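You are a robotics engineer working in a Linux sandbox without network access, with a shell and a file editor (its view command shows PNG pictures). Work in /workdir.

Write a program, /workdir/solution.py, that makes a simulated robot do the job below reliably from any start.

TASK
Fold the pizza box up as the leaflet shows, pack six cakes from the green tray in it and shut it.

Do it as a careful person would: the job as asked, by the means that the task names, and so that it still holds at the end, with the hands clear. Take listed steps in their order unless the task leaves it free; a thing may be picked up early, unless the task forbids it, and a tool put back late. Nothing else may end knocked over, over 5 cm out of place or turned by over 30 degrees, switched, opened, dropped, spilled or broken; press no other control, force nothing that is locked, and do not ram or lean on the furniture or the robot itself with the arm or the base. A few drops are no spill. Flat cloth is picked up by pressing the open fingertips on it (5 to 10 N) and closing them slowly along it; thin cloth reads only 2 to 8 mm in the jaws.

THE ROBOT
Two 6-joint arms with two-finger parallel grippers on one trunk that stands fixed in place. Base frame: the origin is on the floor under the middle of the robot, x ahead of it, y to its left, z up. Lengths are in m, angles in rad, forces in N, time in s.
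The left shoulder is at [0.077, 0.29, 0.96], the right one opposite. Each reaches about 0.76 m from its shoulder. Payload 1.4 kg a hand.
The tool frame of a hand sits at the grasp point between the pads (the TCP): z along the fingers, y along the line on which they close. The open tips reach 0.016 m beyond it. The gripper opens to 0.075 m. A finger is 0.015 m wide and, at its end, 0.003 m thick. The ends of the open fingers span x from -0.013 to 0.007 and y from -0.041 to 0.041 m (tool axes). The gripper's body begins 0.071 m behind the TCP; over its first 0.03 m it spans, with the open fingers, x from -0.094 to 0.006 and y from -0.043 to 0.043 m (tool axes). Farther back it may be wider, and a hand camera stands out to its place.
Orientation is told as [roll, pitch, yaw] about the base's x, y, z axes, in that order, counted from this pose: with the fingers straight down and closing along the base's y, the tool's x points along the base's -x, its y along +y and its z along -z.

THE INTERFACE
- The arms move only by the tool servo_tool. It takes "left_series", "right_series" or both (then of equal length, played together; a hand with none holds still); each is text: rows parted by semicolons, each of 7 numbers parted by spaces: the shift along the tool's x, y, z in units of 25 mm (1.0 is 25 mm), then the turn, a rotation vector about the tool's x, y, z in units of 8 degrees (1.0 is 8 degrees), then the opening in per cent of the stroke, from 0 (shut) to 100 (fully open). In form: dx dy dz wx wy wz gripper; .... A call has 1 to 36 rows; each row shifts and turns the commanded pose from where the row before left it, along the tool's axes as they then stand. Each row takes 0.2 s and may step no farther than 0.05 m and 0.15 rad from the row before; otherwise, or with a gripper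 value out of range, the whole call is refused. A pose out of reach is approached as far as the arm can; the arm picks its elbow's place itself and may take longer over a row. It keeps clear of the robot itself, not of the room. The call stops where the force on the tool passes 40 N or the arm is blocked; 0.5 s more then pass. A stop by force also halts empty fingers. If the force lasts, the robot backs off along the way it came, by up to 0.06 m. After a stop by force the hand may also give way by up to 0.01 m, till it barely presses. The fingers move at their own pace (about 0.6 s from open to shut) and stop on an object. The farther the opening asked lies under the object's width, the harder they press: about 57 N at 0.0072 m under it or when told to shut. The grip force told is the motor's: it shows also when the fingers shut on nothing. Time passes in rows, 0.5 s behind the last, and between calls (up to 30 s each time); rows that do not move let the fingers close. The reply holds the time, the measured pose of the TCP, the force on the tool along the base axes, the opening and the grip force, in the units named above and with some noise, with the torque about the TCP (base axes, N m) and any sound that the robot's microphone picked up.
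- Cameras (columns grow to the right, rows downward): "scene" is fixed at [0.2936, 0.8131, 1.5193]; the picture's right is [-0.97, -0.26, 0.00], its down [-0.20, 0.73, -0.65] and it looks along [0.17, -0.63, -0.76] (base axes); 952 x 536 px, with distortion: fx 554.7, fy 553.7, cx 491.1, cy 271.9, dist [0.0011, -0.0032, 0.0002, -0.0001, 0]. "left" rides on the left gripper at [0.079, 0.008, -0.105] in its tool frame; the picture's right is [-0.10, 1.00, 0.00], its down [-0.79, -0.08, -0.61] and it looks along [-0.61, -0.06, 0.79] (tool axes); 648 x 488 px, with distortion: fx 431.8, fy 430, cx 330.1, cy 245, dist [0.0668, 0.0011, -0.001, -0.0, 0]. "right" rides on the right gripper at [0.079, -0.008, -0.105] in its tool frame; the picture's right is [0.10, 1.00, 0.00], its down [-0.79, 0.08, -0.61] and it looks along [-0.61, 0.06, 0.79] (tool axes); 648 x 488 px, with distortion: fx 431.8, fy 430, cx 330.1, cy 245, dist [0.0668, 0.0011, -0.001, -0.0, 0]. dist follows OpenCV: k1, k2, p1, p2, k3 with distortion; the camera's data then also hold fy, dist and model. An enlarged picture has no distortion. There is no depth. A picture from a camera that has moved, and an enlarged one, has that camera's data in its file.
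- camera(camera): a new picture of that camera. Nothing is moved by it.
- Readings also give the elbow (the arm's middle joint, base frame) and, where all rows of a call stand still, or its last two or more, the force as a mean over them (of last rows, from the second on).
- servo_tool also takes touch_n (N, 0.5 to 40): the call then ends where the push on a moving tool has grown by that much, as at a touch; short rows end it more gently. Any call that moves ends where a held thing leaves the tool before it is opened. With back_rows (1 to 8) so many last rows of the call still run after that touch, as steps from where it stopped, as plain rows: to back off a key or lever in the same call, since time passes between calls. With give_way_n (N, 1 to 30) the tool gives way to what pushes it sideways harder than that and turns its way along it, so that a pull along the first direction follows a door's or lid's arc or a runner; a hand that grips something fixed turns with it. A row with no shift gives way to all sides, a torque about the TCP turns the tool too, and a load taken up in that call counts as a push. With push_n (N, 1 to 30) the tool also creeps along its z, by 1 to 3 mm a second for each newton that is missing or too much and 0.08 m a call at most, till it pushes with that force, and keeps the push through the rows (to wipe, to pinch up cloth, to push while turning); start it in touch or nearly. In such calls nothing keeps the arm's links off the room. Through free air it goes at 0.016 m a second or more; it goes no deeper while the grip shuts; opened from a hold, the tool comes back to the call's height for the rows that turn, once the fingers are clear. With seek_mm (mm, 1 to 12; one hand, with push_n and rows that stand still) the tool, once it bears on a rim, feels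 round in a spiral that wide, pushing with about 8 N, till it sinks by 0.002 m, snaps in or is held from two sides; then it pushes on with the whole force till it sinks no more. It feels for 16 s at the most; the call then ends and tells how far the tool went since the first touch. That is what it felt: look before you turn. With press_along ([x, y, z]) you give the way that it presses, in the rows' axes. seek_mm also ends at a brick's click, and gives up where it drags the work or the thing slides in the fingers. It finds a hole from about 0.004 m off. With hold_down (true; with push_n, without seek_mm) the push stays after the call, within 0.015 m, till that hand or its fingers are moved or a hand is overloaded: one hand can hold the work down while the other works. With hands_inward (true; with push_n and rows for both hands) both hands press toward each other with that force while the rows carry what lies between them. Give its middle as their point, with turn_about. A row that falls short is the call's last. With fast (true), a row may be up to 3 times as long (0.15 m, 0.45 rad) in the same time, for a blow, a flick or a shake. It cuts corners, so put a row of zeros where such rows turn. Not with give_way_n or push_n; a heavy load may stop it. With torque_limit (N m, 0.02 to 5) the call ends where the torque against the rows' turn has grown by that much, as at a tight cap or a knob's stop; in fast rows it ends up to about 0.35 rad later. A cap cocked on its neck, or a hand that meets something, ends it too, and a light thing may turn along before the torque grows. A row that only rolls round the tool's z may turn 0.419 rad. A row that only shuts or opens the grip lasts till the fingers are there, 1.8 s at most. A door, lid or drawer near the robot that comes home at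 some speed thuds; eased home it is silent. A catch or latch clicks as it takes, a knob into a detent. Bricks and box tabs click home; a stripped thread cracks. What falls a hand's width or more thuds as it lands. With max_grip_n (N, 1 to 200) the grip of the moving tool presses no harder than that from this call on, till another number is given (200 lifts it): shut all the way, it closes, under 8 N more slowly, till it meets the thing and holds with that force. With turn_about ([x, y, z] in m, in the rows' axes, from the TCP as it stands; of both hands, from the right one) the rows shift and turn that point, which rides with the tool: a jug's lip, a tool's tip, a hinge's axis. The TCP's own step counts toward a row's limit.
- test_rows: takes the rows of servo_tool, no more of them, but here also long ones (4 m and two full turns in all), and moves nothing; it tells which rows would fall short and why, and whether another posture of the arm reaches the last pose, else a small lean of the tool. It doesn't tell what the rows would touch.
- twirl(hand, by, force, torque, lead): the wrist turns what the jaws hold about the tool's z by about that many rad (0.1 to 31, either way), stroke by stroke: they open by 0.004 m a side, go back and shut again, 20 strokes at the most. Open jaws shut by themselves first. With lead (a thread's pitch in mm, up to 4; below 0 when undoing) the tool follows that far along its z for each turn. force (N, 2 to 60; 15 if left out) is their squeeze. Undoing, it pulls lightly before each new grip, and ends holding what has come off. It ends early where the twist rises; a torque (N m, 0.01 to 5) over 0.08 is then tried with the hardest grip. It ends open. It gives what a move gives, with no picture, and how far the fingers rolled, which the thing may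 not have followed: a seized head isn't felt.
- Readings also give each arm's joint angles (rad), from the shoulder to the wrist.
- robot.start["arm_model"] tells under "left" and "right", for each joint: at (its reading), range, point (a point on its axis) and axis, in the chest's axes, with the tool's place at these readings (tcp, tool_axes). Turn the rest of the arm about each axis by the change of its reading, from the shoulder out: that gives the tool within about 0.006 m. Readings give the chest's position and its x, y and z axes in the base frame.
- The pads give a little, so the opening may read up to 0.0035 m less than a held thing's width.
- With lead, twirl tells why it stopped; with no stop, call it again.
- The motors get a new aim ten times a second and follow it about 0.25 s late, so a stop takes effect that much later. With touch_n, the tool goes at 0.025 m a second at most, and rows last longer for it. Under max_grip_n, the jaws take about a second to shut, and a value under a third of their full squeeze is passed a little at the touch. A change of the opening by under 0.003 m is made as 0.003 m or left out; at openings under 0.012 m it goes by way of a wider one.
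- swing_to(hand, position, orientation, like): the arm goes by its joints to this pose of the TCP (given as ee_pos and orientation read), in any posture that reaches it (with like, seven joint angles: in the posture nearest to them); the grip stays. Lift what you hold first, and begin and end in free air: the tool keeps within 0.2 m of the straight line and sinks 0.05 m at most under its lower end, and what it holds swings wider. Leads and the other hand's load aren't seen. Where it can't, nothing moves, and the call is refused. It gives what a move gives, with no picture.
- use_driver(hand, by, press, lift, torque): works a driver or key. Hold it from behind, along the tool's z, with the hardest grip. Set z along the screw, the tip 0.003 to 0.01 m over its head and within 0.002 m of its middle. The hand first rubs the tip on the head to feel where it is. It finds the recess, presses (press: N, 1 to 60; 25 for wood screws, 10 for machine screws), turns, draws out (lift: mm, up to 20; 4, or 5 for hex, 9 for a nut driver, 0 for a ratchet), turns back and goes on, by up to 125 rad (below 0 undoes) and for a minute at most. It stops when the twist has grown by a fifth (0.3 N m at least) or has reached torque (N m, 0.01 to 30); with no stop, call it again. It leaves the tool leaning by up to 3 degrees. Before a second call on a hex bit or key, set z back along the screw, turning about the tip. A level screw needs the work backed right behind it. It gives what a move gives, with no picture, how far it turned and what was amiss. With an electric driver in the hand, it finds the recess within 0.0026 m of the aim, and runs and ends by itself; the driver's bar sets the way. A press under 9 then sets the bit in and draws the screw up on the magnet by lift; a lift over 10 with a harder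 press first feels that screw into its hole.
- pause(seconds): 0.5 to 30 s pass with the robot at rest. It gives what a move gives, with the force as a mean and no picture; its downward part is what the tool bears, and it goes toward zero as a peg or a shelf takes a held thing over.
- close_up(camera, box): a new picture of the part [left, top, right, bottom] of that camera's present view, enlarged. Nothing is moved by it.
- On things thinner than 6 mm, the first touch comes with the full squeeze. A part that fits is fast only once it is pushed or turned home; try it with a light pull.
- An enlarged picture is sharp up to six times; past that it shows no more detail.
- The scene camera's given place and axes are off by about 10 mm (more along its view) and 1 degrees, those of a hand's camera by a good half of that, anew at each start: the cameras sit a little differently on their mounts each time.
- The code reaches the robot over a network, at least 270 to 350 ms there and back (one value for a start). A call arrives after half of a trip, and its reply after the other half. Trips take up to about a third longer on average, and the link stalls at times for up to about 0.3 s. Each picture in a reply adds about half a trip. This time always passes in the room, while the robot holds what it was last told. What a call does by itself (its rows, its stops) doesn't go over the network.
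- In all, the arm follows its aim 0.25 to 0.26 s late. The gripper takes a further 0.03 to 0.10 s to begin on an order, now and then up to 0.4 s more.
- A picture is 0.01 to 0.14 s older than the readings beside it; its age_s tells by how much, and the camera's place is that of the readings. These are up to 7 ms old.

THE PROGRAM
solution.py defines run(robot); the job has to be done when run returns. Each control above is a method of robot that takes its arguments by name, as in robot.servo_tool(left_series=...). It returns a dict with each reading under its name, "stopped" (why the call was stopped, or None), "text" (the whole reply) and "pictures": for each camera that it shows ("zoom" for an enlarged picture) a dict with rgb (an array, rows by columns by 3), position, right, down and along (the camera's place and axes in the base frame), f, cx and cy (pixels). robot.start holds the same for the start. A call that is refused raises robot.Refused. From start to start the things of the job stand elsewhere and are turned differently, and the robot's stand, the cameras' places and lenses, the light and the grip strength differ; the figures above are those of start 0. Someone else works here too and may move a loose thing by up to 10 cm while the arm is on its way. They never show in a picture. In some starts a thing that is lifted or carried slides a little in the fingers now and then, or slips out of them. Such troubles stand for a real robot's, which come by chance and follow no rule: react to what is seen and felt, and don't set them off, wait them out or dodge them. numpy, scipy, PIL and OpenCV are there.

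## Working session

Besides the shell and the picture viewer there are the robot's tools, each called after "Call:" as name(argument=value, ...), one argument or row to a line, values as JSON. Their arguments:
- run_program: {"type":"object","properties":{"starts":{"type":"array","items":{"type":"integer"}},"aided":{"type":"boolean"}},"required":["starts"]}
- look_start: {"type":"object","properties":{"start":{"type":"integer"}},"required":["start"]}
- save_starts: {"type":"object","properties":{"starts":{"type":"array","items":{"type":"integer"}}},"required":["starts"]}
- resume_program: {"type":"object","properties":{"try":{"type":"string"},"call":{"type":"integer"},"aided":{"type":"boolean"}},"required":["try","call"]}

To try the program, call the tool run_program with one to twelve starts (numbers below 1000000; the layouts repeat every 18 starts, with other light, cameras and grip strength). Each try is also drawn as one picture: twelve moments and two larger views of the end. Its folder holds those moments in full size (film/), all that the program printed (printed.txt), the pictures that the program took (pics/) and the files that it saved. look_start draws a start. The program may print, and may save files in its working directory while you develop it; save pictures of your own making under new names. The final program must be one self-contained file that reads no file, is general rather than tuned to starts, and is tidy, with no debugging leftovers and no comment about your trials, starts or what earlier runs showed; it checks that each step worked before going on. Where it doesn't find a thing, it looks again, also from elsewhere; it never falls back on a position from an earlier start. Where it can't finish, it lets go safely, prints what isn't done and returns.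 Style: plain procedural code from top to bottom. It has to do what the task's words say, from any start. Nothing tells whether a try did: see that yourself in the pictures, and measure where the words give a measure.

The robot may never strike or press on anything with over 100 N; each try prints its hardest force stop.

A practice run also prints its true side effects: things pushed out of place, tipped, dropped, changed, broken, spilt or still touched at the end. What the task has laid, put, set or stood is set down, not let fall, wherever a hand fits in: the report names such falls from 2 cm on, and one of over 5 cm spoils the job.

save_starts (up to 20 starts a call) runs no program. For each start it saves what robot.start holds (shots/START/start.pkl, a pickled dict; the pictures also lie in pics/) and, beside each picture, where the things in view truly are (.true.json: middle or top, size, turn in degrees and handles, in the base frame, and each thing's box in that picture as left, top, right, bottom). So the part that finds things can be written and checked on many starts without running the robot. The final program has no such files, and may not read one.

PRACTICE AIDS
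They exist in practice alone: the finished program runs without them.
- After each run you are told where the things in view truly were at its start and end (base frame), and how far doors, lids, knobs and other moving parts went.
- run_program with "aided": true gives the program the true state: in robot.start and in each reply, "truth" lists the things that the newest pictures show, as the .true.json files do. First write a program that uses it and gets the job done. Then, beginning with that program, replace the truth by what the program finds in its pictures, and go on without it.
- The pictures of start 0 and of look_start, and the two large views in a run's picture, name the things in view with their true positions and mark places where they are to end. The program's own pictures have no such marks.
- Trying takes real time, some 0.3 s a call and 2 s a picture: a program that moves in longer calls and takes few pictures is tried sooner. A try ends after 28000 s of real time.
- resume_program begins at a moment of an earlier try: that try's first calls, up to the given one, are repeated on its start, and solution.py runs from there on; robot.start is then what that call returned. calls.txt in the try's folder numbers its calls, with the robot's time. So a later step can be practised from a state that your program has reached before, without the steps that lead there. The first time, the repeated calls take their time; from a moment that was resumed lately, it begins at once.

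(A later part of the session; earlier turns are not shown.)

```bash
cd /workdir; ls dev dev/old runs | head -120; wc -l dev/*.py
```

```text
dev:
act.py
calib.py
calib2.py
card.py
dbg.py
e10.py
e11.py
e12.py
e13.py
e14.py
e15.py
e5.py
e6.py
e7.py
e8.py
e9.py
fitf.py
fitk.py
geo.py
kin.py
lay.py
lg.py
mk.sh
mock.py
mot.py
off.py
old
ov.py
see.py
sheet.py
two.py
util.py

dev/old:
dbg.py
e1.py
e2.py
e3.py
e4.py
fitk.py
geo.py
kin.py
lay.py
mot.py
sheet.py
two_v1.py
util.py

runs:
002_start13
003_start13
004_start3
005_start3
006_start3
007_start3
008_start3
009_start3
010_start3
011_start3
012_start13
013_start10
013_start3
013_start5
014_start10
014_start3
015_start3
016_start3
017_start3
018_start3
019_start3
020_start3
021_start3
022_start3
023_start3
024_start3
025_start3
026_start3
027_start3
028_start3
029_start3
030_start3
031_start3
032_start3
033_start3
   82 dev/act.py
   46 dev/calib.py
   32 dev/calib2.py
   81 dev/card.py
   82 dev/dbg.py
   29 dev/e10.py
   10 dev/e11.py
   33 dev/e12.py
   30 dev/e13.py
   36 dev/e14.py
   38 dev/e15.py
   37 dev/e5.py
   16 dev/e6.py
   35 dev/e7.py
   13 dev/e8.py
   27 dev/e9.py
   20 dev/fitf.py
   22 dev/fitk.py
   17 dev/geo.py
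   59 dev/kin.py
   13 dev/lay.py
    6 dev/lg.py
   45 dev/mock.py
  116 dev/mot.py
   16 dev/off.py
   22 dev/ov.py
  213 dev/see.py
   14 dev/sheet.py
  142 dev/two.py
   19 dev/util.py
 1351 total
```

```bash
cd /workdir; cat dev/kin.py dev/card.py dev/mot.py
```

```text
import itertools
import numpy as np
import cv2
from scipy.optimize import least_squares
from scipy.spatial.transform import Rotation

HANDS = ('left', 'right')
SHOULDER = {'left': np.array([0.06, 0.3, 0.96]), 'right': np.array([0.06, -0.3, 0.96])}
UP = np.array([0.0, 0.0, 1.0])
DOWN = np.diag([-1.0, 1.0, -1.0])
TIP = np.array([0.0, 0.0, 0.016])
WRIST = np.array([-0.0441, 0.0, -0.1825])
STIFFNESS = np.array([80.0, 80.0, 80.0, 10.0, 10.0, 10.0])


def turned(vector):
    return cv2.Rodrigues(np.asarray(vector, float))[0]


def rot(axis, degrees):
    return turned(unit(axis) * np.radians(degrees))


def unit(v):
    return np.asarray(v, float) / np.linalg.norm(v)


def joints(hand, tip, R):
    """Joint angles for a fingertip pose, and the least margin to a limit (negative: out of reach)."""
    w = tip + R @ WRIST - SHOULDER[hand]
    turn = np.arctan2(w[1], w[0])
    out = np.array([np.cos(turn), np.sin(turn), 0.0])
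    pitch = np.arctan2(R[:, 2] @ out, R[2, 2]) % (2 * np.pi)
    swing = np.arcsin(np.clip(R[:, 2] @ np.cross(UP, out), -1, 1))
    axis = np.sin(pitch) * UP - np.cos(pitch) * out
    roll = np.arctan2(axis @ R[:, 1], -axis @ R[:, 0])
    r, h = w @ out - 0.02 - 0.074 * np.sin(pitch), w[2] - 0.074 * np.cos(pitch)
    span = np.hypot(r, h)
    bend = np.arccos(np.clip((span ** 2 - 0.264 ** 2 - 0.2522 ** 2) / (2 * 0.264 * 0.2522), -1, 1))
    lift = np.arctan2(r, h) - np.arctan2(0.2522 * np.sin(bend), 0.264 + 0.2522 * np.cos(bend))
    elbow = bend + 0.2405
    wrist = pitch - lift - elbow
    margin = min(2.059 - lift, 3.054 - elbow, 1.535 - abs(wrist), 1.535 - abs(swing), 2.059 - abs(roll), (0.5162 - span) * 8)
    return np.array([turn, lift, elbow, wrist, swing, roll]), margin


def chain(hand, q):
    """Fingertip pose, joint places and joint axes for the given joint angles."""
    out = np.array([np.cos(q[0]), np.sin(q[0]), 0.0])
    side = np.cross(UP, out)
    points = [SHOULDER[hand], SHOULDER[hand] + 0.02 * out]
    for length, angle in [(0.264, q[1]), (0.2522, q[1] + q[2] - 0.2405), (0.074, q[1] + q[2] + q[3])]:
        along = np.sin(angle) * out + np.cos(angle) * UP
        points.append(points[-1] + length * along)
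    axis = np.cross(along, side)
    z = np.cos(q[4]) * along + np.sin(q[4]) * side
    x = -np.cos(q[5]) * axis + np.sin(q[5]) * np.cross(axis, z)
    R = np.array([x, np.cross(z, x), z]).T
    return points[-1] - R @ WRIST, R, np.array(points + points[-1:]), np.array([UP, side, side, side, axis, z])


TABLE = 0.74
HALF_CARD = 0.0015


def blank():
    """Panels of the flat blank as name: (parent, outline in m). An outline starts with its hinge and runs anticlockwise.
    The box frame has u across the blank, v from the front wall to the lid and z up."""
    panels = {
        'base': (None, [(-101.5, -81.5), (101.5, -81.5), (101.5, 81.5), (-101.5, 81.5)]),
        'front wall': ('base', [(101.5, -81.5), (-101.5, -81.5), (-101.5, -132.5), (101.5, -132.5)]),
        'wall top': ('front wall', [(97.3, -132.5), (-97.3, -132.5), (-97.1, -139.5), (97.1, -139.5)]),
        'inner wall': ('wall top', [(97.1, -139.5), (-97.1, -139.5), (-95.1, -188), (-73, -188), (-71.4, -191), (-39.8, -191), (-38, -188),
                                    (38, -188), (39.8, -191), (71.4, -191), (73, -188), (95.1, -188)]),
        'back wall': ('base', [(-101.5, 81.5), (101.5, 81.5), (101.5, 132.5), (-101.5, 132.5)]),
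        'lid': ('back wall', [(-97.5, 132.5), (97.5, 132.5), (97.5, 285.8), (-97.5, 285.8)]),
        'lid flap': ('lid', [(-92, 285.8), (92, 285.8), (80.7, 328.8), (-80.7, 328.8)])}
    for name, parent, outline in [
            ('side', 'base', [(101.5, 78.3), (101.5, -78.3), (152.4, -78.3), (152.4, 78.3)]),
            ('front ear', 'side', [(150.6, -78.3), (104.8, -78.3), (104.8, -136.5), (140, -136.5), (150.6, -117)]),
            ('back ear', 'side', [(104.8, 78.3), (150.6, 78.3), (150.6, 117), (140, 136.5), (104.8, 136.5)]),
            ('wing', 'lid', [(97.5, 279), (97.5, 137.8), (104.7, 139), (113, 144), (124, 156), (140.6, 186), (140.6, 262)])]:
        mirrored = [(-u, v) for u, v in outline[1::-1] + outline[:1:-1]]
        for where, points in (('far ', outline), ('near ', mirrored)):
            panels[where + name] = (where + parent if parent == 'side' else parent, points)
    return {name: (parent, np.array([(u / 1000, v / 1000, HALF_CARD) for u, v in points])) for name, (parent, points) in panels.items()}


PANELS = blank()


def inside(outline, points):
    hull = outline if len(outline) < 12 else outline[[0, 1, 2, -1]]
    edges = np.roll(hull, -1, 0) - hull
    d = points[:, None] - hull
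    return (edges[:, 0] * d[..., 1] - edges[:, 1] * d[..., 0] > 0).all(1)


def rims():
    """Points along the cut edges, the direction into the card at each, and its panel."""
    slots = [np.array([(u, -0.0735, HALF_CARD), (u + 0.0365, -0.0735, HALF_CARD), (u + 0.0365, -0.0785, HALF_CARD), (u, -0.0785, HALF_CARD)])
             for u in (-0.074, 0.0375)]
    points = []
    for name, outline in [(name, outline) for name, (_, outline) in PANELS.items()] + [('base', slot) for slot in slots]:
        others = [o for other, (_, o) in PANELS.items() if other != name]
        for a, b in zip(outline, np.roll(outline, -1, 0)):
            n, inward = int(np.linalg.norm(b - a) / 0.005), np.cross(UP, unit(b - a))
            points += [(p, inward, NAMES.index(name)) for p in (a + (b - a) * (k + 0.5) / n for k in range(n))
                       if not any(inside(o, (p - 0.001 * inward)[None])[0] for o in others)]
    return [np.array(column) for column in zip(*points)]


NAMES = list(PANELS)
BOUNDS = [np.array([end(outline, 0) for _, outline in PANELS.values()]) for end in (np.min, np.max)]
RIM, RIM_INWARD, RIM_PANEL = rims()

# What is estimated from pictures: the box's place (x, y, turn), its hinge angles (degrees), each arm's errors
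# (joint offsets, shift of its base, its camera's seat), the scene camera's seat and the wobble of one view.
X = {'box': np.zeros(3), 'left': np.zeros(15), 'right': np.zeros(15), 'scene': np.zeros(6), 'wobble': np.zeros(6),
     **{name: np.zeros(1) for name in NAMES[1:]}}


def box_frame():
    return np.array([*X['box'][:2], TABLE]), turned(UP * X['box'][2])


def panel_frames():
    """Turn and shift that take each panel from the flat blank to where it is in the base frame."""
    frames = {'base': box_frame()[::-1]}
    for name in NAMES[1:]:
        parent, outline = PANELS[name]
        A, a = frames[parent]
        R = rot(outline[1] - outline[0], X[name][0])
        frames[name] = A @ R, a + A @ (outline[0] - R @ outline[0])
    return [np.array(column) for column in zip(*frames.values())]


def placed(points, panels):
    turns, shifts = panel_frames()
    return np.einsum('nij,nj->ni', turns[panels], points) + shifts[panels]


S = {}
FRICTION = np.array([0.0035, 0.013, 0.011, 0.012, 0.009, 0.008])


def pose(tip, R, grip=0.0, push=(0, 0, 0), twist=(0, 0, 0)):
    """What a hand is to do: fingertip place, axes, opening (m), and the force and torque it is to exert."""
    return np.array(tip, float), R, grip, np.array([*push, *twist], float)


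def measured(hand):
    return true_pose(hand, *read_pose(S['reply'], hand))


def resync(hand, grip):
    S['aim', hand] = pose(*measured(hand), grip)
    S['sent', hand] = read_pose(S['reply'], hand)
    S['slack', hand] = np.zeros(6)


def begin(robot):
    S['robot'], S['reply'] = robot, robot.start
    for hand in HANDS:
        resync(hand, min(0.075, robot.start[hand + '_grip_width']))


def readings(hand, aim):
    """The joint readings at which the hand truly is at this pose, and their margin to a limit."""
    q, margin = joints(hand, aim[0] - X[hand][6:9], aim[1])
    q = q - X[hand][:6]
    return q, min(margin + 0.1, joints(hand, *chain(hand, q)[:2])[1])


def command(hand, aim):
    """The pose to ask of the soft arm so that it comes to `aim` and pushes as wanted there."""
    q = readings(hand, aim)[0]
    moved = q - readings(hand, S['aim', hand])[0]
    S['slack', hand] = np.clip(S['slack', hand] + 3 * moved, -FRICTION, FRICTION)
    tip, _, points, axes = chain(hand, q)
    torque = np.cross(axes, tip - points) @ aim[3][:3] + axes @ aim[3][3:]
    return chain(hand, q + torque / STIFFNESS + S['slack', hand])[:2]


def between(a, b, step, turn):
    w = Rotation.from_matrix(a[1].T @ b[1]).as_rotvec()
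    n = int(np.ceil(max(1e-6, np.linalg.norm(b[0] - a[0]) / step, np.linalg.norm(w) / turn, np.linalg.norm(b[3][:3] - a[3][:3]) / 3)))
    return [(a[0] + (b[0] - a[0]) * k, a[1] @ Rotation.from_rotvec(w * k).as_matrix(), a[2] + (b[2] - a[2]) * k, a[3] + (b[3] - a[3]) * k)
            for k in np.arange(1, n + 1) / n]


def through(hand, poses, step=0.03, turn=0.1):
    poses = [S['aim', hand], *poses]
    return [p for a, b in zip(poses, poses[1:]) for p in between(a, b, step, turn)]


def row(hand, aim):
    (a, A), (b, B) = S['sent', hand], command(hand, aim)
    shift = A.T @ (b - B @ TIP - a + A @ TIP)
    turn = Rotation.from_matrix(A.T @ B).as_rotvec()
    part = min(1.0, 0.049 / max(np.linalg.norm(shift), 1e-9), 0.148 / max(np.linalg.norm(turn), 1e-9))
    B = A @ Rotation.from_rotvec(turn * part).as_matrix()
    S['sent', hand], S['aim', hand] = (a - A @ TIP + A @ shift * part + B @ TIP, B), aim
    return ' '.join('%.5f' % x for x in [*shift * part / 0.025, *np.degrees(turn * part) / 8, np.clip(aim[2] / 0.00075, 0, 100)])


def play(paths, **options):
    """Runs the hands along their lists of poses; False if the robot stopped or fell short."""
    n = max(len(path) for path in paths.values())
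    paths = {hand: path + path[-1:] * (n - len(path)) for hand, path in paths.items()}
    check(paths)
    for i in range(0, n, 36):
        series = {hand + '_series': ';'.join(row(hand, aim) for aim in path[i:i + 36]) for hand, path in paths.items()}
        reply = S['reply'] = S['robot'].servo_tool(**series, **options)
        log()
        if reply['stopped'] or 'commanded pose' in reply['text'] or 'out of reach' in reply['text']:
            for hand in paths:
                if reply['stopped'] or hand + ' hand' in reply['text']:
                    resync(hand, S['aim', hand][2])
            return False
    return True


def go(hand, *poses, step=0.03, turn=0.1, wait=0, **options):
    return play({hand: through(hand, poses, step, turn) + [poses[-1]] * wait}, **options)


FINGER_BALLS = [(-0.003, 0.003, -0.006, 0.006), (-0.012, 0.007, -0.03, 0.011), (-0.012, 0.012, -0.062, 0.016), (-0.04, 0.01, -0.062, 0.014),
                (-0.072, 0.01, -0.075, 0.013), (-0.01, 0.025, -0.095, 0.018), (-0.075, 0.025, -0.095, 0.018)]
HAND_BALLS = [(x, y, -0.105, 0.021) for x in (-0.014, -0.074) for y in (-0.024, 0.024)] + [
    (-0.044, 0, -0.135, 0.032), (-0.044, 0, -0.17, 0.034), (0.087, 0, -0.13, 0.024), (0.04, 0, -0.135, 0.01)]


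def spheres(hand, aim):
    """Balls (x, y, z, radius) that cover the arm at this pose, from the fingertips to the shoulder."""
    tip, R, gap = aim[:3]
    _, _, points, axes = chain(hand, joints(hand, tip, R)[0])
    balls = np.array([(x, side * (y + gap / 2), z, r) for x, y, z, r in FINGER_BALLS for side in (-1, 1)] + HAND_BALLS)
    balls[:, :3] = tip + balls[:, :3] @ R.T
    arm = [points[4] + axes[4] * 0.05 * np.sign(axes[4] @ (points[1] - points[0] + UP * 0.02))]
    arm += [points[k] + (points[k - 1] - points[k]) * (i + 1) / n for k, n in ((4, 2), (3, 6), (2, 6)) for i in range(n)]
    return np.vstack([balls, np.c_[arm, np.full(len(arm), 0.036)]])


def apart(a, b):
    return (np.linalg.norm(a[:, None, :3] - b[:, :3], axis=2) - a[:, None, 3] - b[:, 3]).min()


def off_card(balls):
    turns, shifts = panel_frames()
    local = np.einsum('kji,nkj->nki', turns, balls[:, None, :3] - shifts)
    return (np.linalg.norm(local - np.clip(local, *BOUNDS), axis=2) - balls[:, 3:]).min()


def off_trunk(balls):
    return (np.hypot(np.maximum(balls[:, 0] - 0.16, 0), np.maximum(abs(balls[:, 2] - 0.865) - 0.025, 0)) - balls[:, 3])[:-3].min()
```

```bash
cd /workdir; cat dev/act.py dev/dbg.py dev/two.py dev/e15.py
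```

```text
GAZE = unit([-0.36, 0.0, 0.93])
EYE = np.array([0.079, 0.0, -0.121])
OPEN = 0.075


def facing(x):
    """Axes of an upright tool whose x points this way."""
    return np.array([unit(x), np.cross(-UP, unit(x)), -UP]).T


def outward(hand, point):
    return unit((point - SHOULDER[hand]) * [1, 1, 0])


def on_box(u, v, z=0.0):
    origin, B = box_frame()
    return origin + B @ [u, v, z]


def margin(hand, *poses):
    return min(readings(hand, aim)[1] for aim in poses)


def eased(hand, aim, pivot=None):
    """The pose, leaned toward the shoulder about its tip or a pivot as far as the arm needs to reach it."""
    pivot = aim[0] if pivot is None else pivot
    turns = [rot(np.cross(outward(hand, aim[0]), UP), lean) for lean in range(0, 62, 2)]
    poses = [(pivot + T @ (aim[0] - pivot), T @ aim[1], *aim[2:]) for T in turns]
    return next((p for p in poses if margin(hand, p) > 0.05), aim)


def viewing(hand, point, R, distance=0.3):
    return eased(hand, pose(point - R @ (EYE + GAZE * distance), R, OPEN), point)


def travel(hand, aim, *then, **options):
    """Goes to a pose in free air by the joints, and on through further poses in straight lines."""
    a, b = (joints(hand, *p[:2])[0] for p in (S['aim', hand], aim))
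    way = [pose(*chain(hand, a + (b - a) * k)[:2], aim[2]) for k in np.linspace(0, 1, 2 + int(np.abs(b - a).max() / 0.1))[1:-1]]
    return go(hand, *way, aim, *then, step=0.04, turn=0.145, **options)


def picture(name):
    reply = {**S['reply'], **S['robot'].camera(camera=name)}
    logpic(name, reply)
    return reply


def zoomed(point, size):
    """An enlarged view of the scene camera round this point."""
    x, y = project(S['scene'], point)
    half = size * S['scene']['f'] / np.linalg.norm(point - S['scene']['position'])
    box = np.clip([x - 1.77 * half, y - half, x + 1.77 * half, y + half], 0, [951, 535] * 2)
    reply = {**S['reply'], **S['robot'].close_up(camera='scene', box=box.astype(int).tolist())}
    logpic('zoom', reply)
    return view_of('scene', reply['pictures']['zoom'], reply)


def survey(hand, shots, scene=None):
    """Calibrates an arm from pictures of the box, each given as (u, v, roll, lean sideways, lean to the shoulder)."""
    replies = []
    for u, v, roll, sideways, back in shots:
        point = on_box(u / 1000, v / 1000)
        out = outward(hand, point)
        aim = viewing(hand, point, rot(out, sideways) @ rot(np.cross(out, UP), back) @ rot(UP, roll) @ facing(-out))
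        if aim[0][0] > 0.26 and travel(hand, aim, wait=1):
            replies.append(picture(hand))
    quality = calibrate(hand, replies, scene)
    S['aim', hand] = pose(*measured(hand), OPEN)
    print('calibrated', hand, len(replies), round(quality, 2), np.round(X[hand] * 1000))
    return quality


def crease(name, place):
    """A point on the table under a panel's hinge, the way from its parent to it, and its width."""
    outline = PANELS[name][1]
    along = unit(outline[1] - outline[0])
    out = np.cross(UP, along)
    point = (outline[0] + outline[1]) / 2 + np.abs(along) * place
    return on_box(*point[:2]), box_frame()[1] @ out, ((outline - outline[0]) @ out).max()


import pickle, copy
LOG = []
STRICT = True
PICS = []
np.set_printoptions(suppress=True, linewidth=200)
def dump():
    pickle.dump(dict(LOG=LOG, PICS=PICS), open('log.pkl', 'wb'))
def state():
    return copy.deepcopy(({k: v for k, v in S.items() if isinstance(k, tuple) or k == 'keep'}, X))
def log():
    r = S['reply']
    extra = [l for l in r['text'].split('\n') if not l.startswith(('time', 'left_', 'right_', 'chest', 'left joints', 'right joints', 'stops so far')) or 'stopped' in l]
    if ''.join(extra): print('  >>', ' '.join(extra)[:260])
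    if 'out of reach' in r['text']:
        S['short'] = S.get('short', 0) + 1
        if S['short'] > 3: raise SystemError('too many short rows')
    if r['stopped'] and STRICT:
        LOG.append(({k: v for k, v in r.items() if k != 'pictures'}, *state())); dump(); raise SystemError('stopped')
    LOG.append(({k: v for k, v in r.items() if k != 'pictures'}, *state())); dump()
def logpic(name, r):
    if 'truth' in r: S['reply'] = dict(S['reply'], truth=r['truth'])
    PICS.append((name, {k: v for k, v in r.items() if k != 'pictures'}, *state())); dump()
def truth():
    return {t['name'].replace('pizza box ', '').replace('left', 'near').replace('right', 'far').replace('lid wing', 'wing'): t for t in S['reply'].get('truth', []) if t['name'] != 'cake'}
def true_angles():
    if MOCK: return
    for n, t in truth().items():
        if n in X and 'now' in t: X[n] = np.array([float(t['now'])])
def show(tag='', hands=()):
    T = truth(); r = S['reply']; s = '%s t=%.0f' % (tag, r['time'] if 'time' in r else -1)
    if 'pizza box' in T: b = T['pizza box']; s += ' box %s %s/%s' % (b['centre'][:2], b['yaw'], b['tilt'])
    ab = lambda n: ''.join(w[0] for w in n.split()).upper()
    s += ' ' + ' '.join('%s=%.0f' % (ab(n), t['now']) for n, t in T.items() if 'now' in t and abs(t['now']) > 0.6)
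    for h in hands:
        p, R = measured(h); o, B = box_frame(); a = S['aim', h]
        s += ' | %s d%s r%s F%s g%.0f' % (np.round(B.T @ (p - o) * 1000).astype(int), np.round(B.T @ (p - a[0]) * 1000).astype(int), np.round(B.T @ Rotation.from_matrix(R @ a[1].T).as_rotvec(degrees=True)).astype(int), np.round(B.T @ r[h + '_wrist_force']).astype(int), r[h + '_grip_width'] * 1000)
    print(s)
def at(uvz, R, g=0, push=(0, 0, 0)):
    o, B = box_frame()
    return pose(o + B @ np.array(uvz, float) / 1000, B @ R, g / 1000, B @ np.array(push, float))
def tool(yaw, lean_dir=0, lean=0):
    a = np.radians(lean_dir)
    return rot([-np.sin(a), np.cos(a), 0], lean) @ rot([0, 0, 1], yaw) @ DOWN
def setup(robot):
    begin(robot)
    S['scene'] = view_of('scene', robot.start['pictures']['scene'], robot.start)
    X['box'] = np.array([0.44, 0.18, 0.0]); search_box(S['scene'], 0.24, 0.9, 0.008)
    refine([S['scene']], {'box': BOX_DOUBT, 'scene': SCENE_DOUBT}, (7, 4, 3))
    survey('left', [(0, -90, 0, 0, 15), (60, -60, -85, 0, 25), (-60, 40, -85, 0, -15), (0, 110, 0, 30, 0), (0, 60, 0, -30, 0), (60, 200, 85, 0, 25), (-60, 100, 85, 0, -15), (0, 260, 0, 0, 0)], S['scene'])
def peek(hand, uvz, R, zoom=True):
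    p = on_box(*np.array(uvz) / 1000)
    travel(hand, viewing(hand, p, R), wait=1)
    if zoom: zoomed(on_box(0, 0.04), 0.2)
    r = picture(hand); true_angles()
    v = view_of(hand, r['pictures'][hand], r)
    search_box(v, 0.03, 0.12, 0.004); refine([v], {'box': BOX_DOUBT, 'wobble': WOBBLE}, (10, 6, 3))
    print('peek', np.round(X['box'] * [1000, 1000, 57.3], 1), np.round(support(v), 2)); X['wobble'] = np.zeros(6)
def resume(robot, run):
    import json
    D = pickle.load(open('/workdir/runs/%s/log.pkl' % run, 'rb'))
    r, St, Xs = min(D['LOG'], key=lambda l: abs(l[0]['time'] - robot.start['time']))
    print('resumed', r['time'], robot.start['time'])
    S.update(St); X.update(Xs); S['robot'], S['reply'] = robot, robot.start
    s0 = pickle.load(open('/workdir/shots/%s/start.pkl' % run.split('start')[1], 'rb'))
    S['scene'] = view_of('scene', s0['pictures']['scene'], s0); log()
MOCK = False
def check(paths):
    if not MOCK: return
    n = max(len(p) for p in paths.values()); P = {h: paths.get(h, [S['aim', h]] * n) for h in HANDS}
    c = [apart(spheres('left', a), spheres('right', b)) for a, b in zip(P['left'], P['right'])]
    if min(c) < 0.03: print('CLOSE %.0f at %d/%d' % (min(c) * 1000, np.argmin(c), n))
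    for h, p in paths.items():
        m = [readings(h, a)[1] for a in p]
        if min(m) < 0.02: print('REACH', h, np.round(min(m), 2), np.argmin(m), n, np.round(joints(h, *p[np.argmin(m)][:2])[0], 2))
        low = min((C[14:, 2] - C[14:, 3]).min() for C in (spheres(h, a) for a in p)) - TABLE
        if low < 0.03: print('LOW', h, round(low * 1000))
        d = [off_card(spheres(h, a)[8:]) for a in p]
        if min(d) < 0.006: print('CARD', h, round(min(d) * 1000), np.argmin(d), n)
        plate = min(off_trunk(spheres(h, a)) for a in p)
        if plate < 0.015: print('PLATE', h, round(plate * 1000))


PARK = {'left': np.array([0.24, 0.5, 0.92]), 'right': np.array([0.3, -0.1, 0.86])}


def park(hand):
    travel(hand, pose(PARK[hand], facing(-outward(hand, PARK[hand])), S['aim', hand][2]))


def raised(hand, aim, height):
    return eased(hand, pose([*aim[0][:2], TABLE + height], aim[1], aim[2]))


def lift(hand, height=0.1):
    aim = pose(*S['aim', hand][:3])
    go(hand, aim, raised(hand, aim, height))


def other(hand):
    return HANDS[hand == 'left']


def hold(hand, spots, work, against=(0, 0, 0), force=18.0):
    """Presses the card on the table with the shut fingers, at the spot and in the posture that leave room for the other hand's work."""
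    busy = np.vstack([spheres(other(hand), aim) for aim in work])
    best = -np.inf
    for u, v in spots:
        point = on_box(u, v, 0.003)
        out = outward(hand, point)
        for back, sideways, roll in itertools.product((-15, 0, 15, 30, 42), (-30, -15, 0, 15, 30), range(-100, 101, 40)):
            aim = pose(point, rot(np.cross(out, UP), back) @ rot(out, sideways) @ rot(UP, roll) @ facing(-out))
            score = min(margin(hand, aim), 0.2) * 0.3 - np.hypot(back, sideways) * 0.0003
            if score + 0.09 > best:
                balls = spheres(hand, aim)
                score += min(apart(balls, busy), 0.05) + min(off_card(balls[2:]), 0.02) + min(off_trunk(balls), 0.02)
                if score > best:
                    best, chosen = score, aim
    aim = chosen
    print('hold', hand, np.round(box_frame()[1].T @ (aim[0] - on_box(0, 0)) * 1000), np.round(joints(hand, *aim[:2])[0], 2), 'apart %.0f margin %.2f' % (apart(spheres(hand, aim), busy) * 1000, margin(hand, aim)))
    travel(hand, raised(hand, aim, 0.1), raised(hand, aim, 0.018))
    force = min(force, 1.0 / np.linalg.norm(command(hand, pose(*aim[:3], -UP * 10))[0] - command(hand, aim)[0]))
    return go(hand, aim, pose(*aim[:3], -UP * force * 0.7), pose(*aim[:3], against - UP * force), step=0.006)


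def fingering(hand, name, place, sign):
    """A maker of poses that put the outer fingertip at s beyond a hinge and z over the table, leaning as the arm's reach needs."""
    point, out, width = crease(name, place)

    def maker(lean, sideways):
        T = rot(np.cross(UP, out), lean)
        R = T @ rot(out, sideways) @ facing(sign * np.cross(out, UP))
        return lambda s, z, push=0.0, press=0.0, gap=0.07: pose(point + out * s + UP * z - T @ out * gap / 2, R, gap, -out * push - UP * press)

    makers = [maker(lean, sideways) for lean, sideways in sorted(((a, b) for a in (4,) for b in range(-40, 41, 4)), key=lambda o: abs(o[1]) - 2 * o[0])]
    reach = lambda at: margin(hand, at(width + 0.01, 0.015), at(width * 0.5, width * 0.8), at(-0.03, 0.03))
    return next((at for at in makers if reach(at) > 0.15), max(makers, key=reach))


def fingertip(hand, name):
    """Where the outer fingertip is: how far beyond a hinge, and how high."""
    point, out, _ = crease(name, 0)
    tip, R = measured(hand)
    tip = tip + R[:, 1] * np.sign(R[:, 1] @ out) * S['reply'][hand + '_grip_width'] / 2 - point
    return np.array([tip @ out, tip[2]])


def sweep(hand, name, place, sign, peak, spots, force=9.0, radius=0.036):
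    """Gets a finger behind a flap's edge, carries the edge up by friction and pushes the flap over to the peak angle."""
    width, now = crease(name, place)[2], np.radians(X[name][0])
    finger = fingering(hand, name, place, sign)
    start = width * np.cos(now)
    hold(other(hand), spots, [finger(start, 0), finger(0, radius), finger(-radius, 0.02, gap=0.03)], crease(name, place)[1] * force / 2)
    travel(hand, raised(hand, finger(start + 0.009, 0), 0.08), finger(start + 0.009, 0.012 + width * np.sin(now)))
    go(hand, finger(start + 0.009, 0.01), finger(start + 0.009, 0), finger(start + 0.009, 0, 0, 4), step=0.008, wait=1)
    offset = np.array([0, fingertip(hand, name)[1] + 0.0015])
    at = lambda s, z, *more: finger(s + offset[0], z + offset[1], *more)
    path = []
    if now < 0.5:
        go(hand, finger(start - 0.003, 0, 3, 3), finger(start - 0.003, 0, force, 2), step=0.004, wait=2); info('edge', hand, name)
        offset[0] = fingertip(hand, name)[0] + 0.0006 * force - start
        if not -0.01 < offset[0] < 0.008:
            return False
        for a in np.arange(now, 0.8, 0.07):
            push = np.interp(a, [0.4, 0.8], [force, 5])
            path.append(at(width * np.cos(a) - 0.0006 * push, width * (np.sin(a) - np.sin(now)), push * np.cos(a - 0.3), push * np.sin(a - 0.3)))
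        play({hand: path}); info('carried', hand, name); path = []

    def pushing(a, force=3.0):
        if a < np.pi / 2:
            return at(width * np.cos(a) + 0.0015, min(radius, width * np.sin(a) - 0.003), force)
        return at(radius * np.cos(a) + 0.0015 * np.sin(a), 0.0015 + radius * np.sin(a) - 0.0015 * np.cos(a), force * np.sin(a), -force * np.cos(a), 0.03)

    top = np.radians(peak)
    go(hand, *(pushing(a) for a in np.linspace(max(now, 0.85), top - 0.1, 12)), wait=1)
    aim = top - 0.1
    for _ in range(3):
        s, z = fingertip(hand, name) - offset - [0, 0.0015]
        reached = np.arctan2(z, s) % (2 * np.pi) + 0.0015 / radius; info('reached %.0f' % np.degrees(reached), hand, name)
        if reached > top - 0.04:
            break
        aim += min(0.25, top - reached)
        go(hand, pushing(aim), wait=1)
    go(hand, *(pushing(a, f) for a, f in zip(np.linspace(top, top - 1.1, 6), np.linspace(2, 0, 6))), at(0.018, radius + 0.004, 0, 0, 0.045)); info('rest', hand, name)
    return True


def fold_ear(hand, name, peak):
    """Takes an ear of a raised side by its faces and turns it in about its hinge."""
    k = NAMES.index(name)
    outline = PANELS[name][1]
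    hinge = placed(outline[:2], [k, k])
    axis = UP * np.sign(hinge[1, 2] - hinge[0, 2])
    pivot = np.array([*hinge[hinge[:, 2].argmax(), :2], TABLE + 0.028])
    straight = box_frame()[1][:, 1] * np.sign(outline[0, 1])

    def at(sign, angle, gap):
        along = rot(axis, angle) @ straight
        return pose(pivot + along * (0.046 if sign > 0 else 0.034), facing(sign * along), gap)

    now = X[name][0]
    sign = max((-1, 1), key=lambda sign: margin(hand, *(at(sign, angle, 0) for angle in np.linspace(now, peak, 6))))
    travel(hand, raised(hand, at(sign, now, 0.03), 0.1), at(sign, now, 0.03), wait=1)
    go(hand, at(sign, now, 0), wait=2, max_grip_n=20); info('grip %d' % sign, hand, name)
    go(hand, *(at(sign, angle, 0) for angle in np.linspace(now, peak, 20)), turn=0.14, wait=2); info('peak', hand, name)
    go(hand, *(at(sign, angle, 0) for angle in np.linspace(peak, peak - 52, 8)), turn=0.14)
    go(hand, at(sign, peak - 52, 0.022), wait=2)
    lift(hand)


def look(hand='left', u=0.0, v=0.0, roll=0):
    point = on_box(u, v)
    travel(hand, viewing(hand, point, rot(UP, roll) @ facing(-outward(hand, point))), wait=1)
    r = picture(hand); true_angles()
    view = view_of(hand, r['pictures'][hand], r)
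    search_box(view, 0.02, 0.08, 0.004); refine([view], {'box': BOX_DOUBT, 'wobble': WOBBLE}, (10, 6, 3))
    show('look %s %.2f' % (np.round(X['box'] * [1000, 1000, 57.3], 1), support(view)[1])); X['wobble'] = np.zeros(6)


def info(tag, hand, name):
    r = S['reply']; p, R = measured(hand); o, B = box_frame(); T = truth(); point, out, _ = crease(name, 0)
    tips = sorted([((p + R[:, 1] * s * r[hand + '_grip_width'] / 2 - point) @ np.array([out, UP]).T * 1000) for s in (-1, 1)], key=lambda t: t[0])
    show('%s %s %s F%s' % (tag, tips[0].round(0), tips[1].round(0), np.round(np.array([out, UP]) @ r[hand + '_wrist_force'])))


def press_at(hand, u, v, lean, roll, against, force=17):
    point = on_box(u, v, 0.003); out = outward(hand, point)
    aim = eased(hand, pose(point, rot(np.cross(out, UP), lean) @ rot(UP, roll) @ facing(-out)))
    travel(hand, raised(hand, aim, 0.1), raised(hand, aim, 0.018))
    force = min(force, 0.95 / np.linalg.norm(command(hand, pose(*aim[:3], -UP * 10))[0] - command(hand, aim)[0]))
    go(hand, aim, pose(*aim[:3], -UP * force * 0.7), pose(*aim[:3], box_frame()[1] @ [against, 0, -force]), step=0.006)


def line(hand, name, *more):
    out = crease(name, 0)[1]; F = S['reply'][hand + '_wrist_force']; T = truth()
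    print('  ', np.round(fingertip(hand, name) * 1000), 'F %.1f %.1f' % (F @ out, F[2]), 'NS', T.get('near side', {}).get('now'), 'FS', T.get('far side', {}).get('now'), 'tilt', T.get('pizza box', {}).get('tilt'), *more)


def run(robot):
    resume(robot, '024_start3'); true_angles()
    press_at('right', -0.118, -0.02, 25, -80, 3)
    at = fingering('left', 'far side', -0.02, 1); W = 0.051; N = 7
    travel('left', at(W + 0.009, 0.06))
    go('left', at(W + 0.009, 0.012), at(W + 0.009, 0), at(W + 0.009, 0, 0, 3), at(W - 0.003, 0, 3, 2), at(W - 0.003, 0, N, 2), step=0.005, wait=2); line('left', 'far side')
    arc = lambda a, t: at(-0.203 + 0.251 * np.cos(a), 0.251 * np.sin(a), N * np.cos(a) + t * np.sin(a), N * np.sin(a) - t * np.cos(a))
    way = [at(W - 0.003, 0, N, 0)] + [arc(a, 1.2) for a in np.radians([0, 1, 2, 3, 4.5, 6, 8, 10, 12, 14, 16, 18, 20, 22, 24, 26, 28, 30, 32])]
    for i in range(0, len(way), 4):
        play({'left': way[i:i + 4]}); line('left', 'far side')
    play({'left': [arc(a, 0.5) for a in np.radians(np.linspace(30, 8, 8))]}); line('left', 'far side')
    go('left', at(W - 0.003, 0.03), at(W + 0.012, 0.03), step=0.01); lift('left'); lift('right'); park('right'); look('left')
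    travel('left', raised('left', pose(on_box(0.15, 0.05), facing(-box_frame()[1][:, 1])), 0.12))
    press_at('right', -0.05, -0.04, 20, -80, 5)
    at = fingering('left', 'far side', -0.02, 1); N = 11
    travel('left', at(W + 0.009, 0.06))
    go('left', at(W + 0.009, 0.012), at(W + 0.009, 0), at(W + 0.009, 0, 0, 3), at(W - 0.003, 0, 3, 2), at(W - 0.003, 0, N, 2), step=0.005, wait=2); line('left', 'far side')
    arc = lambda a, n, t: at((W - 0.004) * np.cos(a), W * np.sin(a), n * np.cos(a) + t * np.sin(a), n * np.sin(a) - t * np.cos(a))
    way = [at(W - 0.003, 0, N, 0)] + [arc(np.radians(a), N * np.cos(np.radians(a)), min(4, 0.5 + 0.29 * a)) for a in np.arange(0, 61, 2)]
    for i in range(0, len(way), 4):
        play({'left': way[i:i + 4]}); line('left', 'far side')
    go('left', at(0.03, 0.045, 2), at(0.065, 0.04), step=0.012); line('left', 'far side')
    lift('left'); lift('right'); park('right'); look('left')
```

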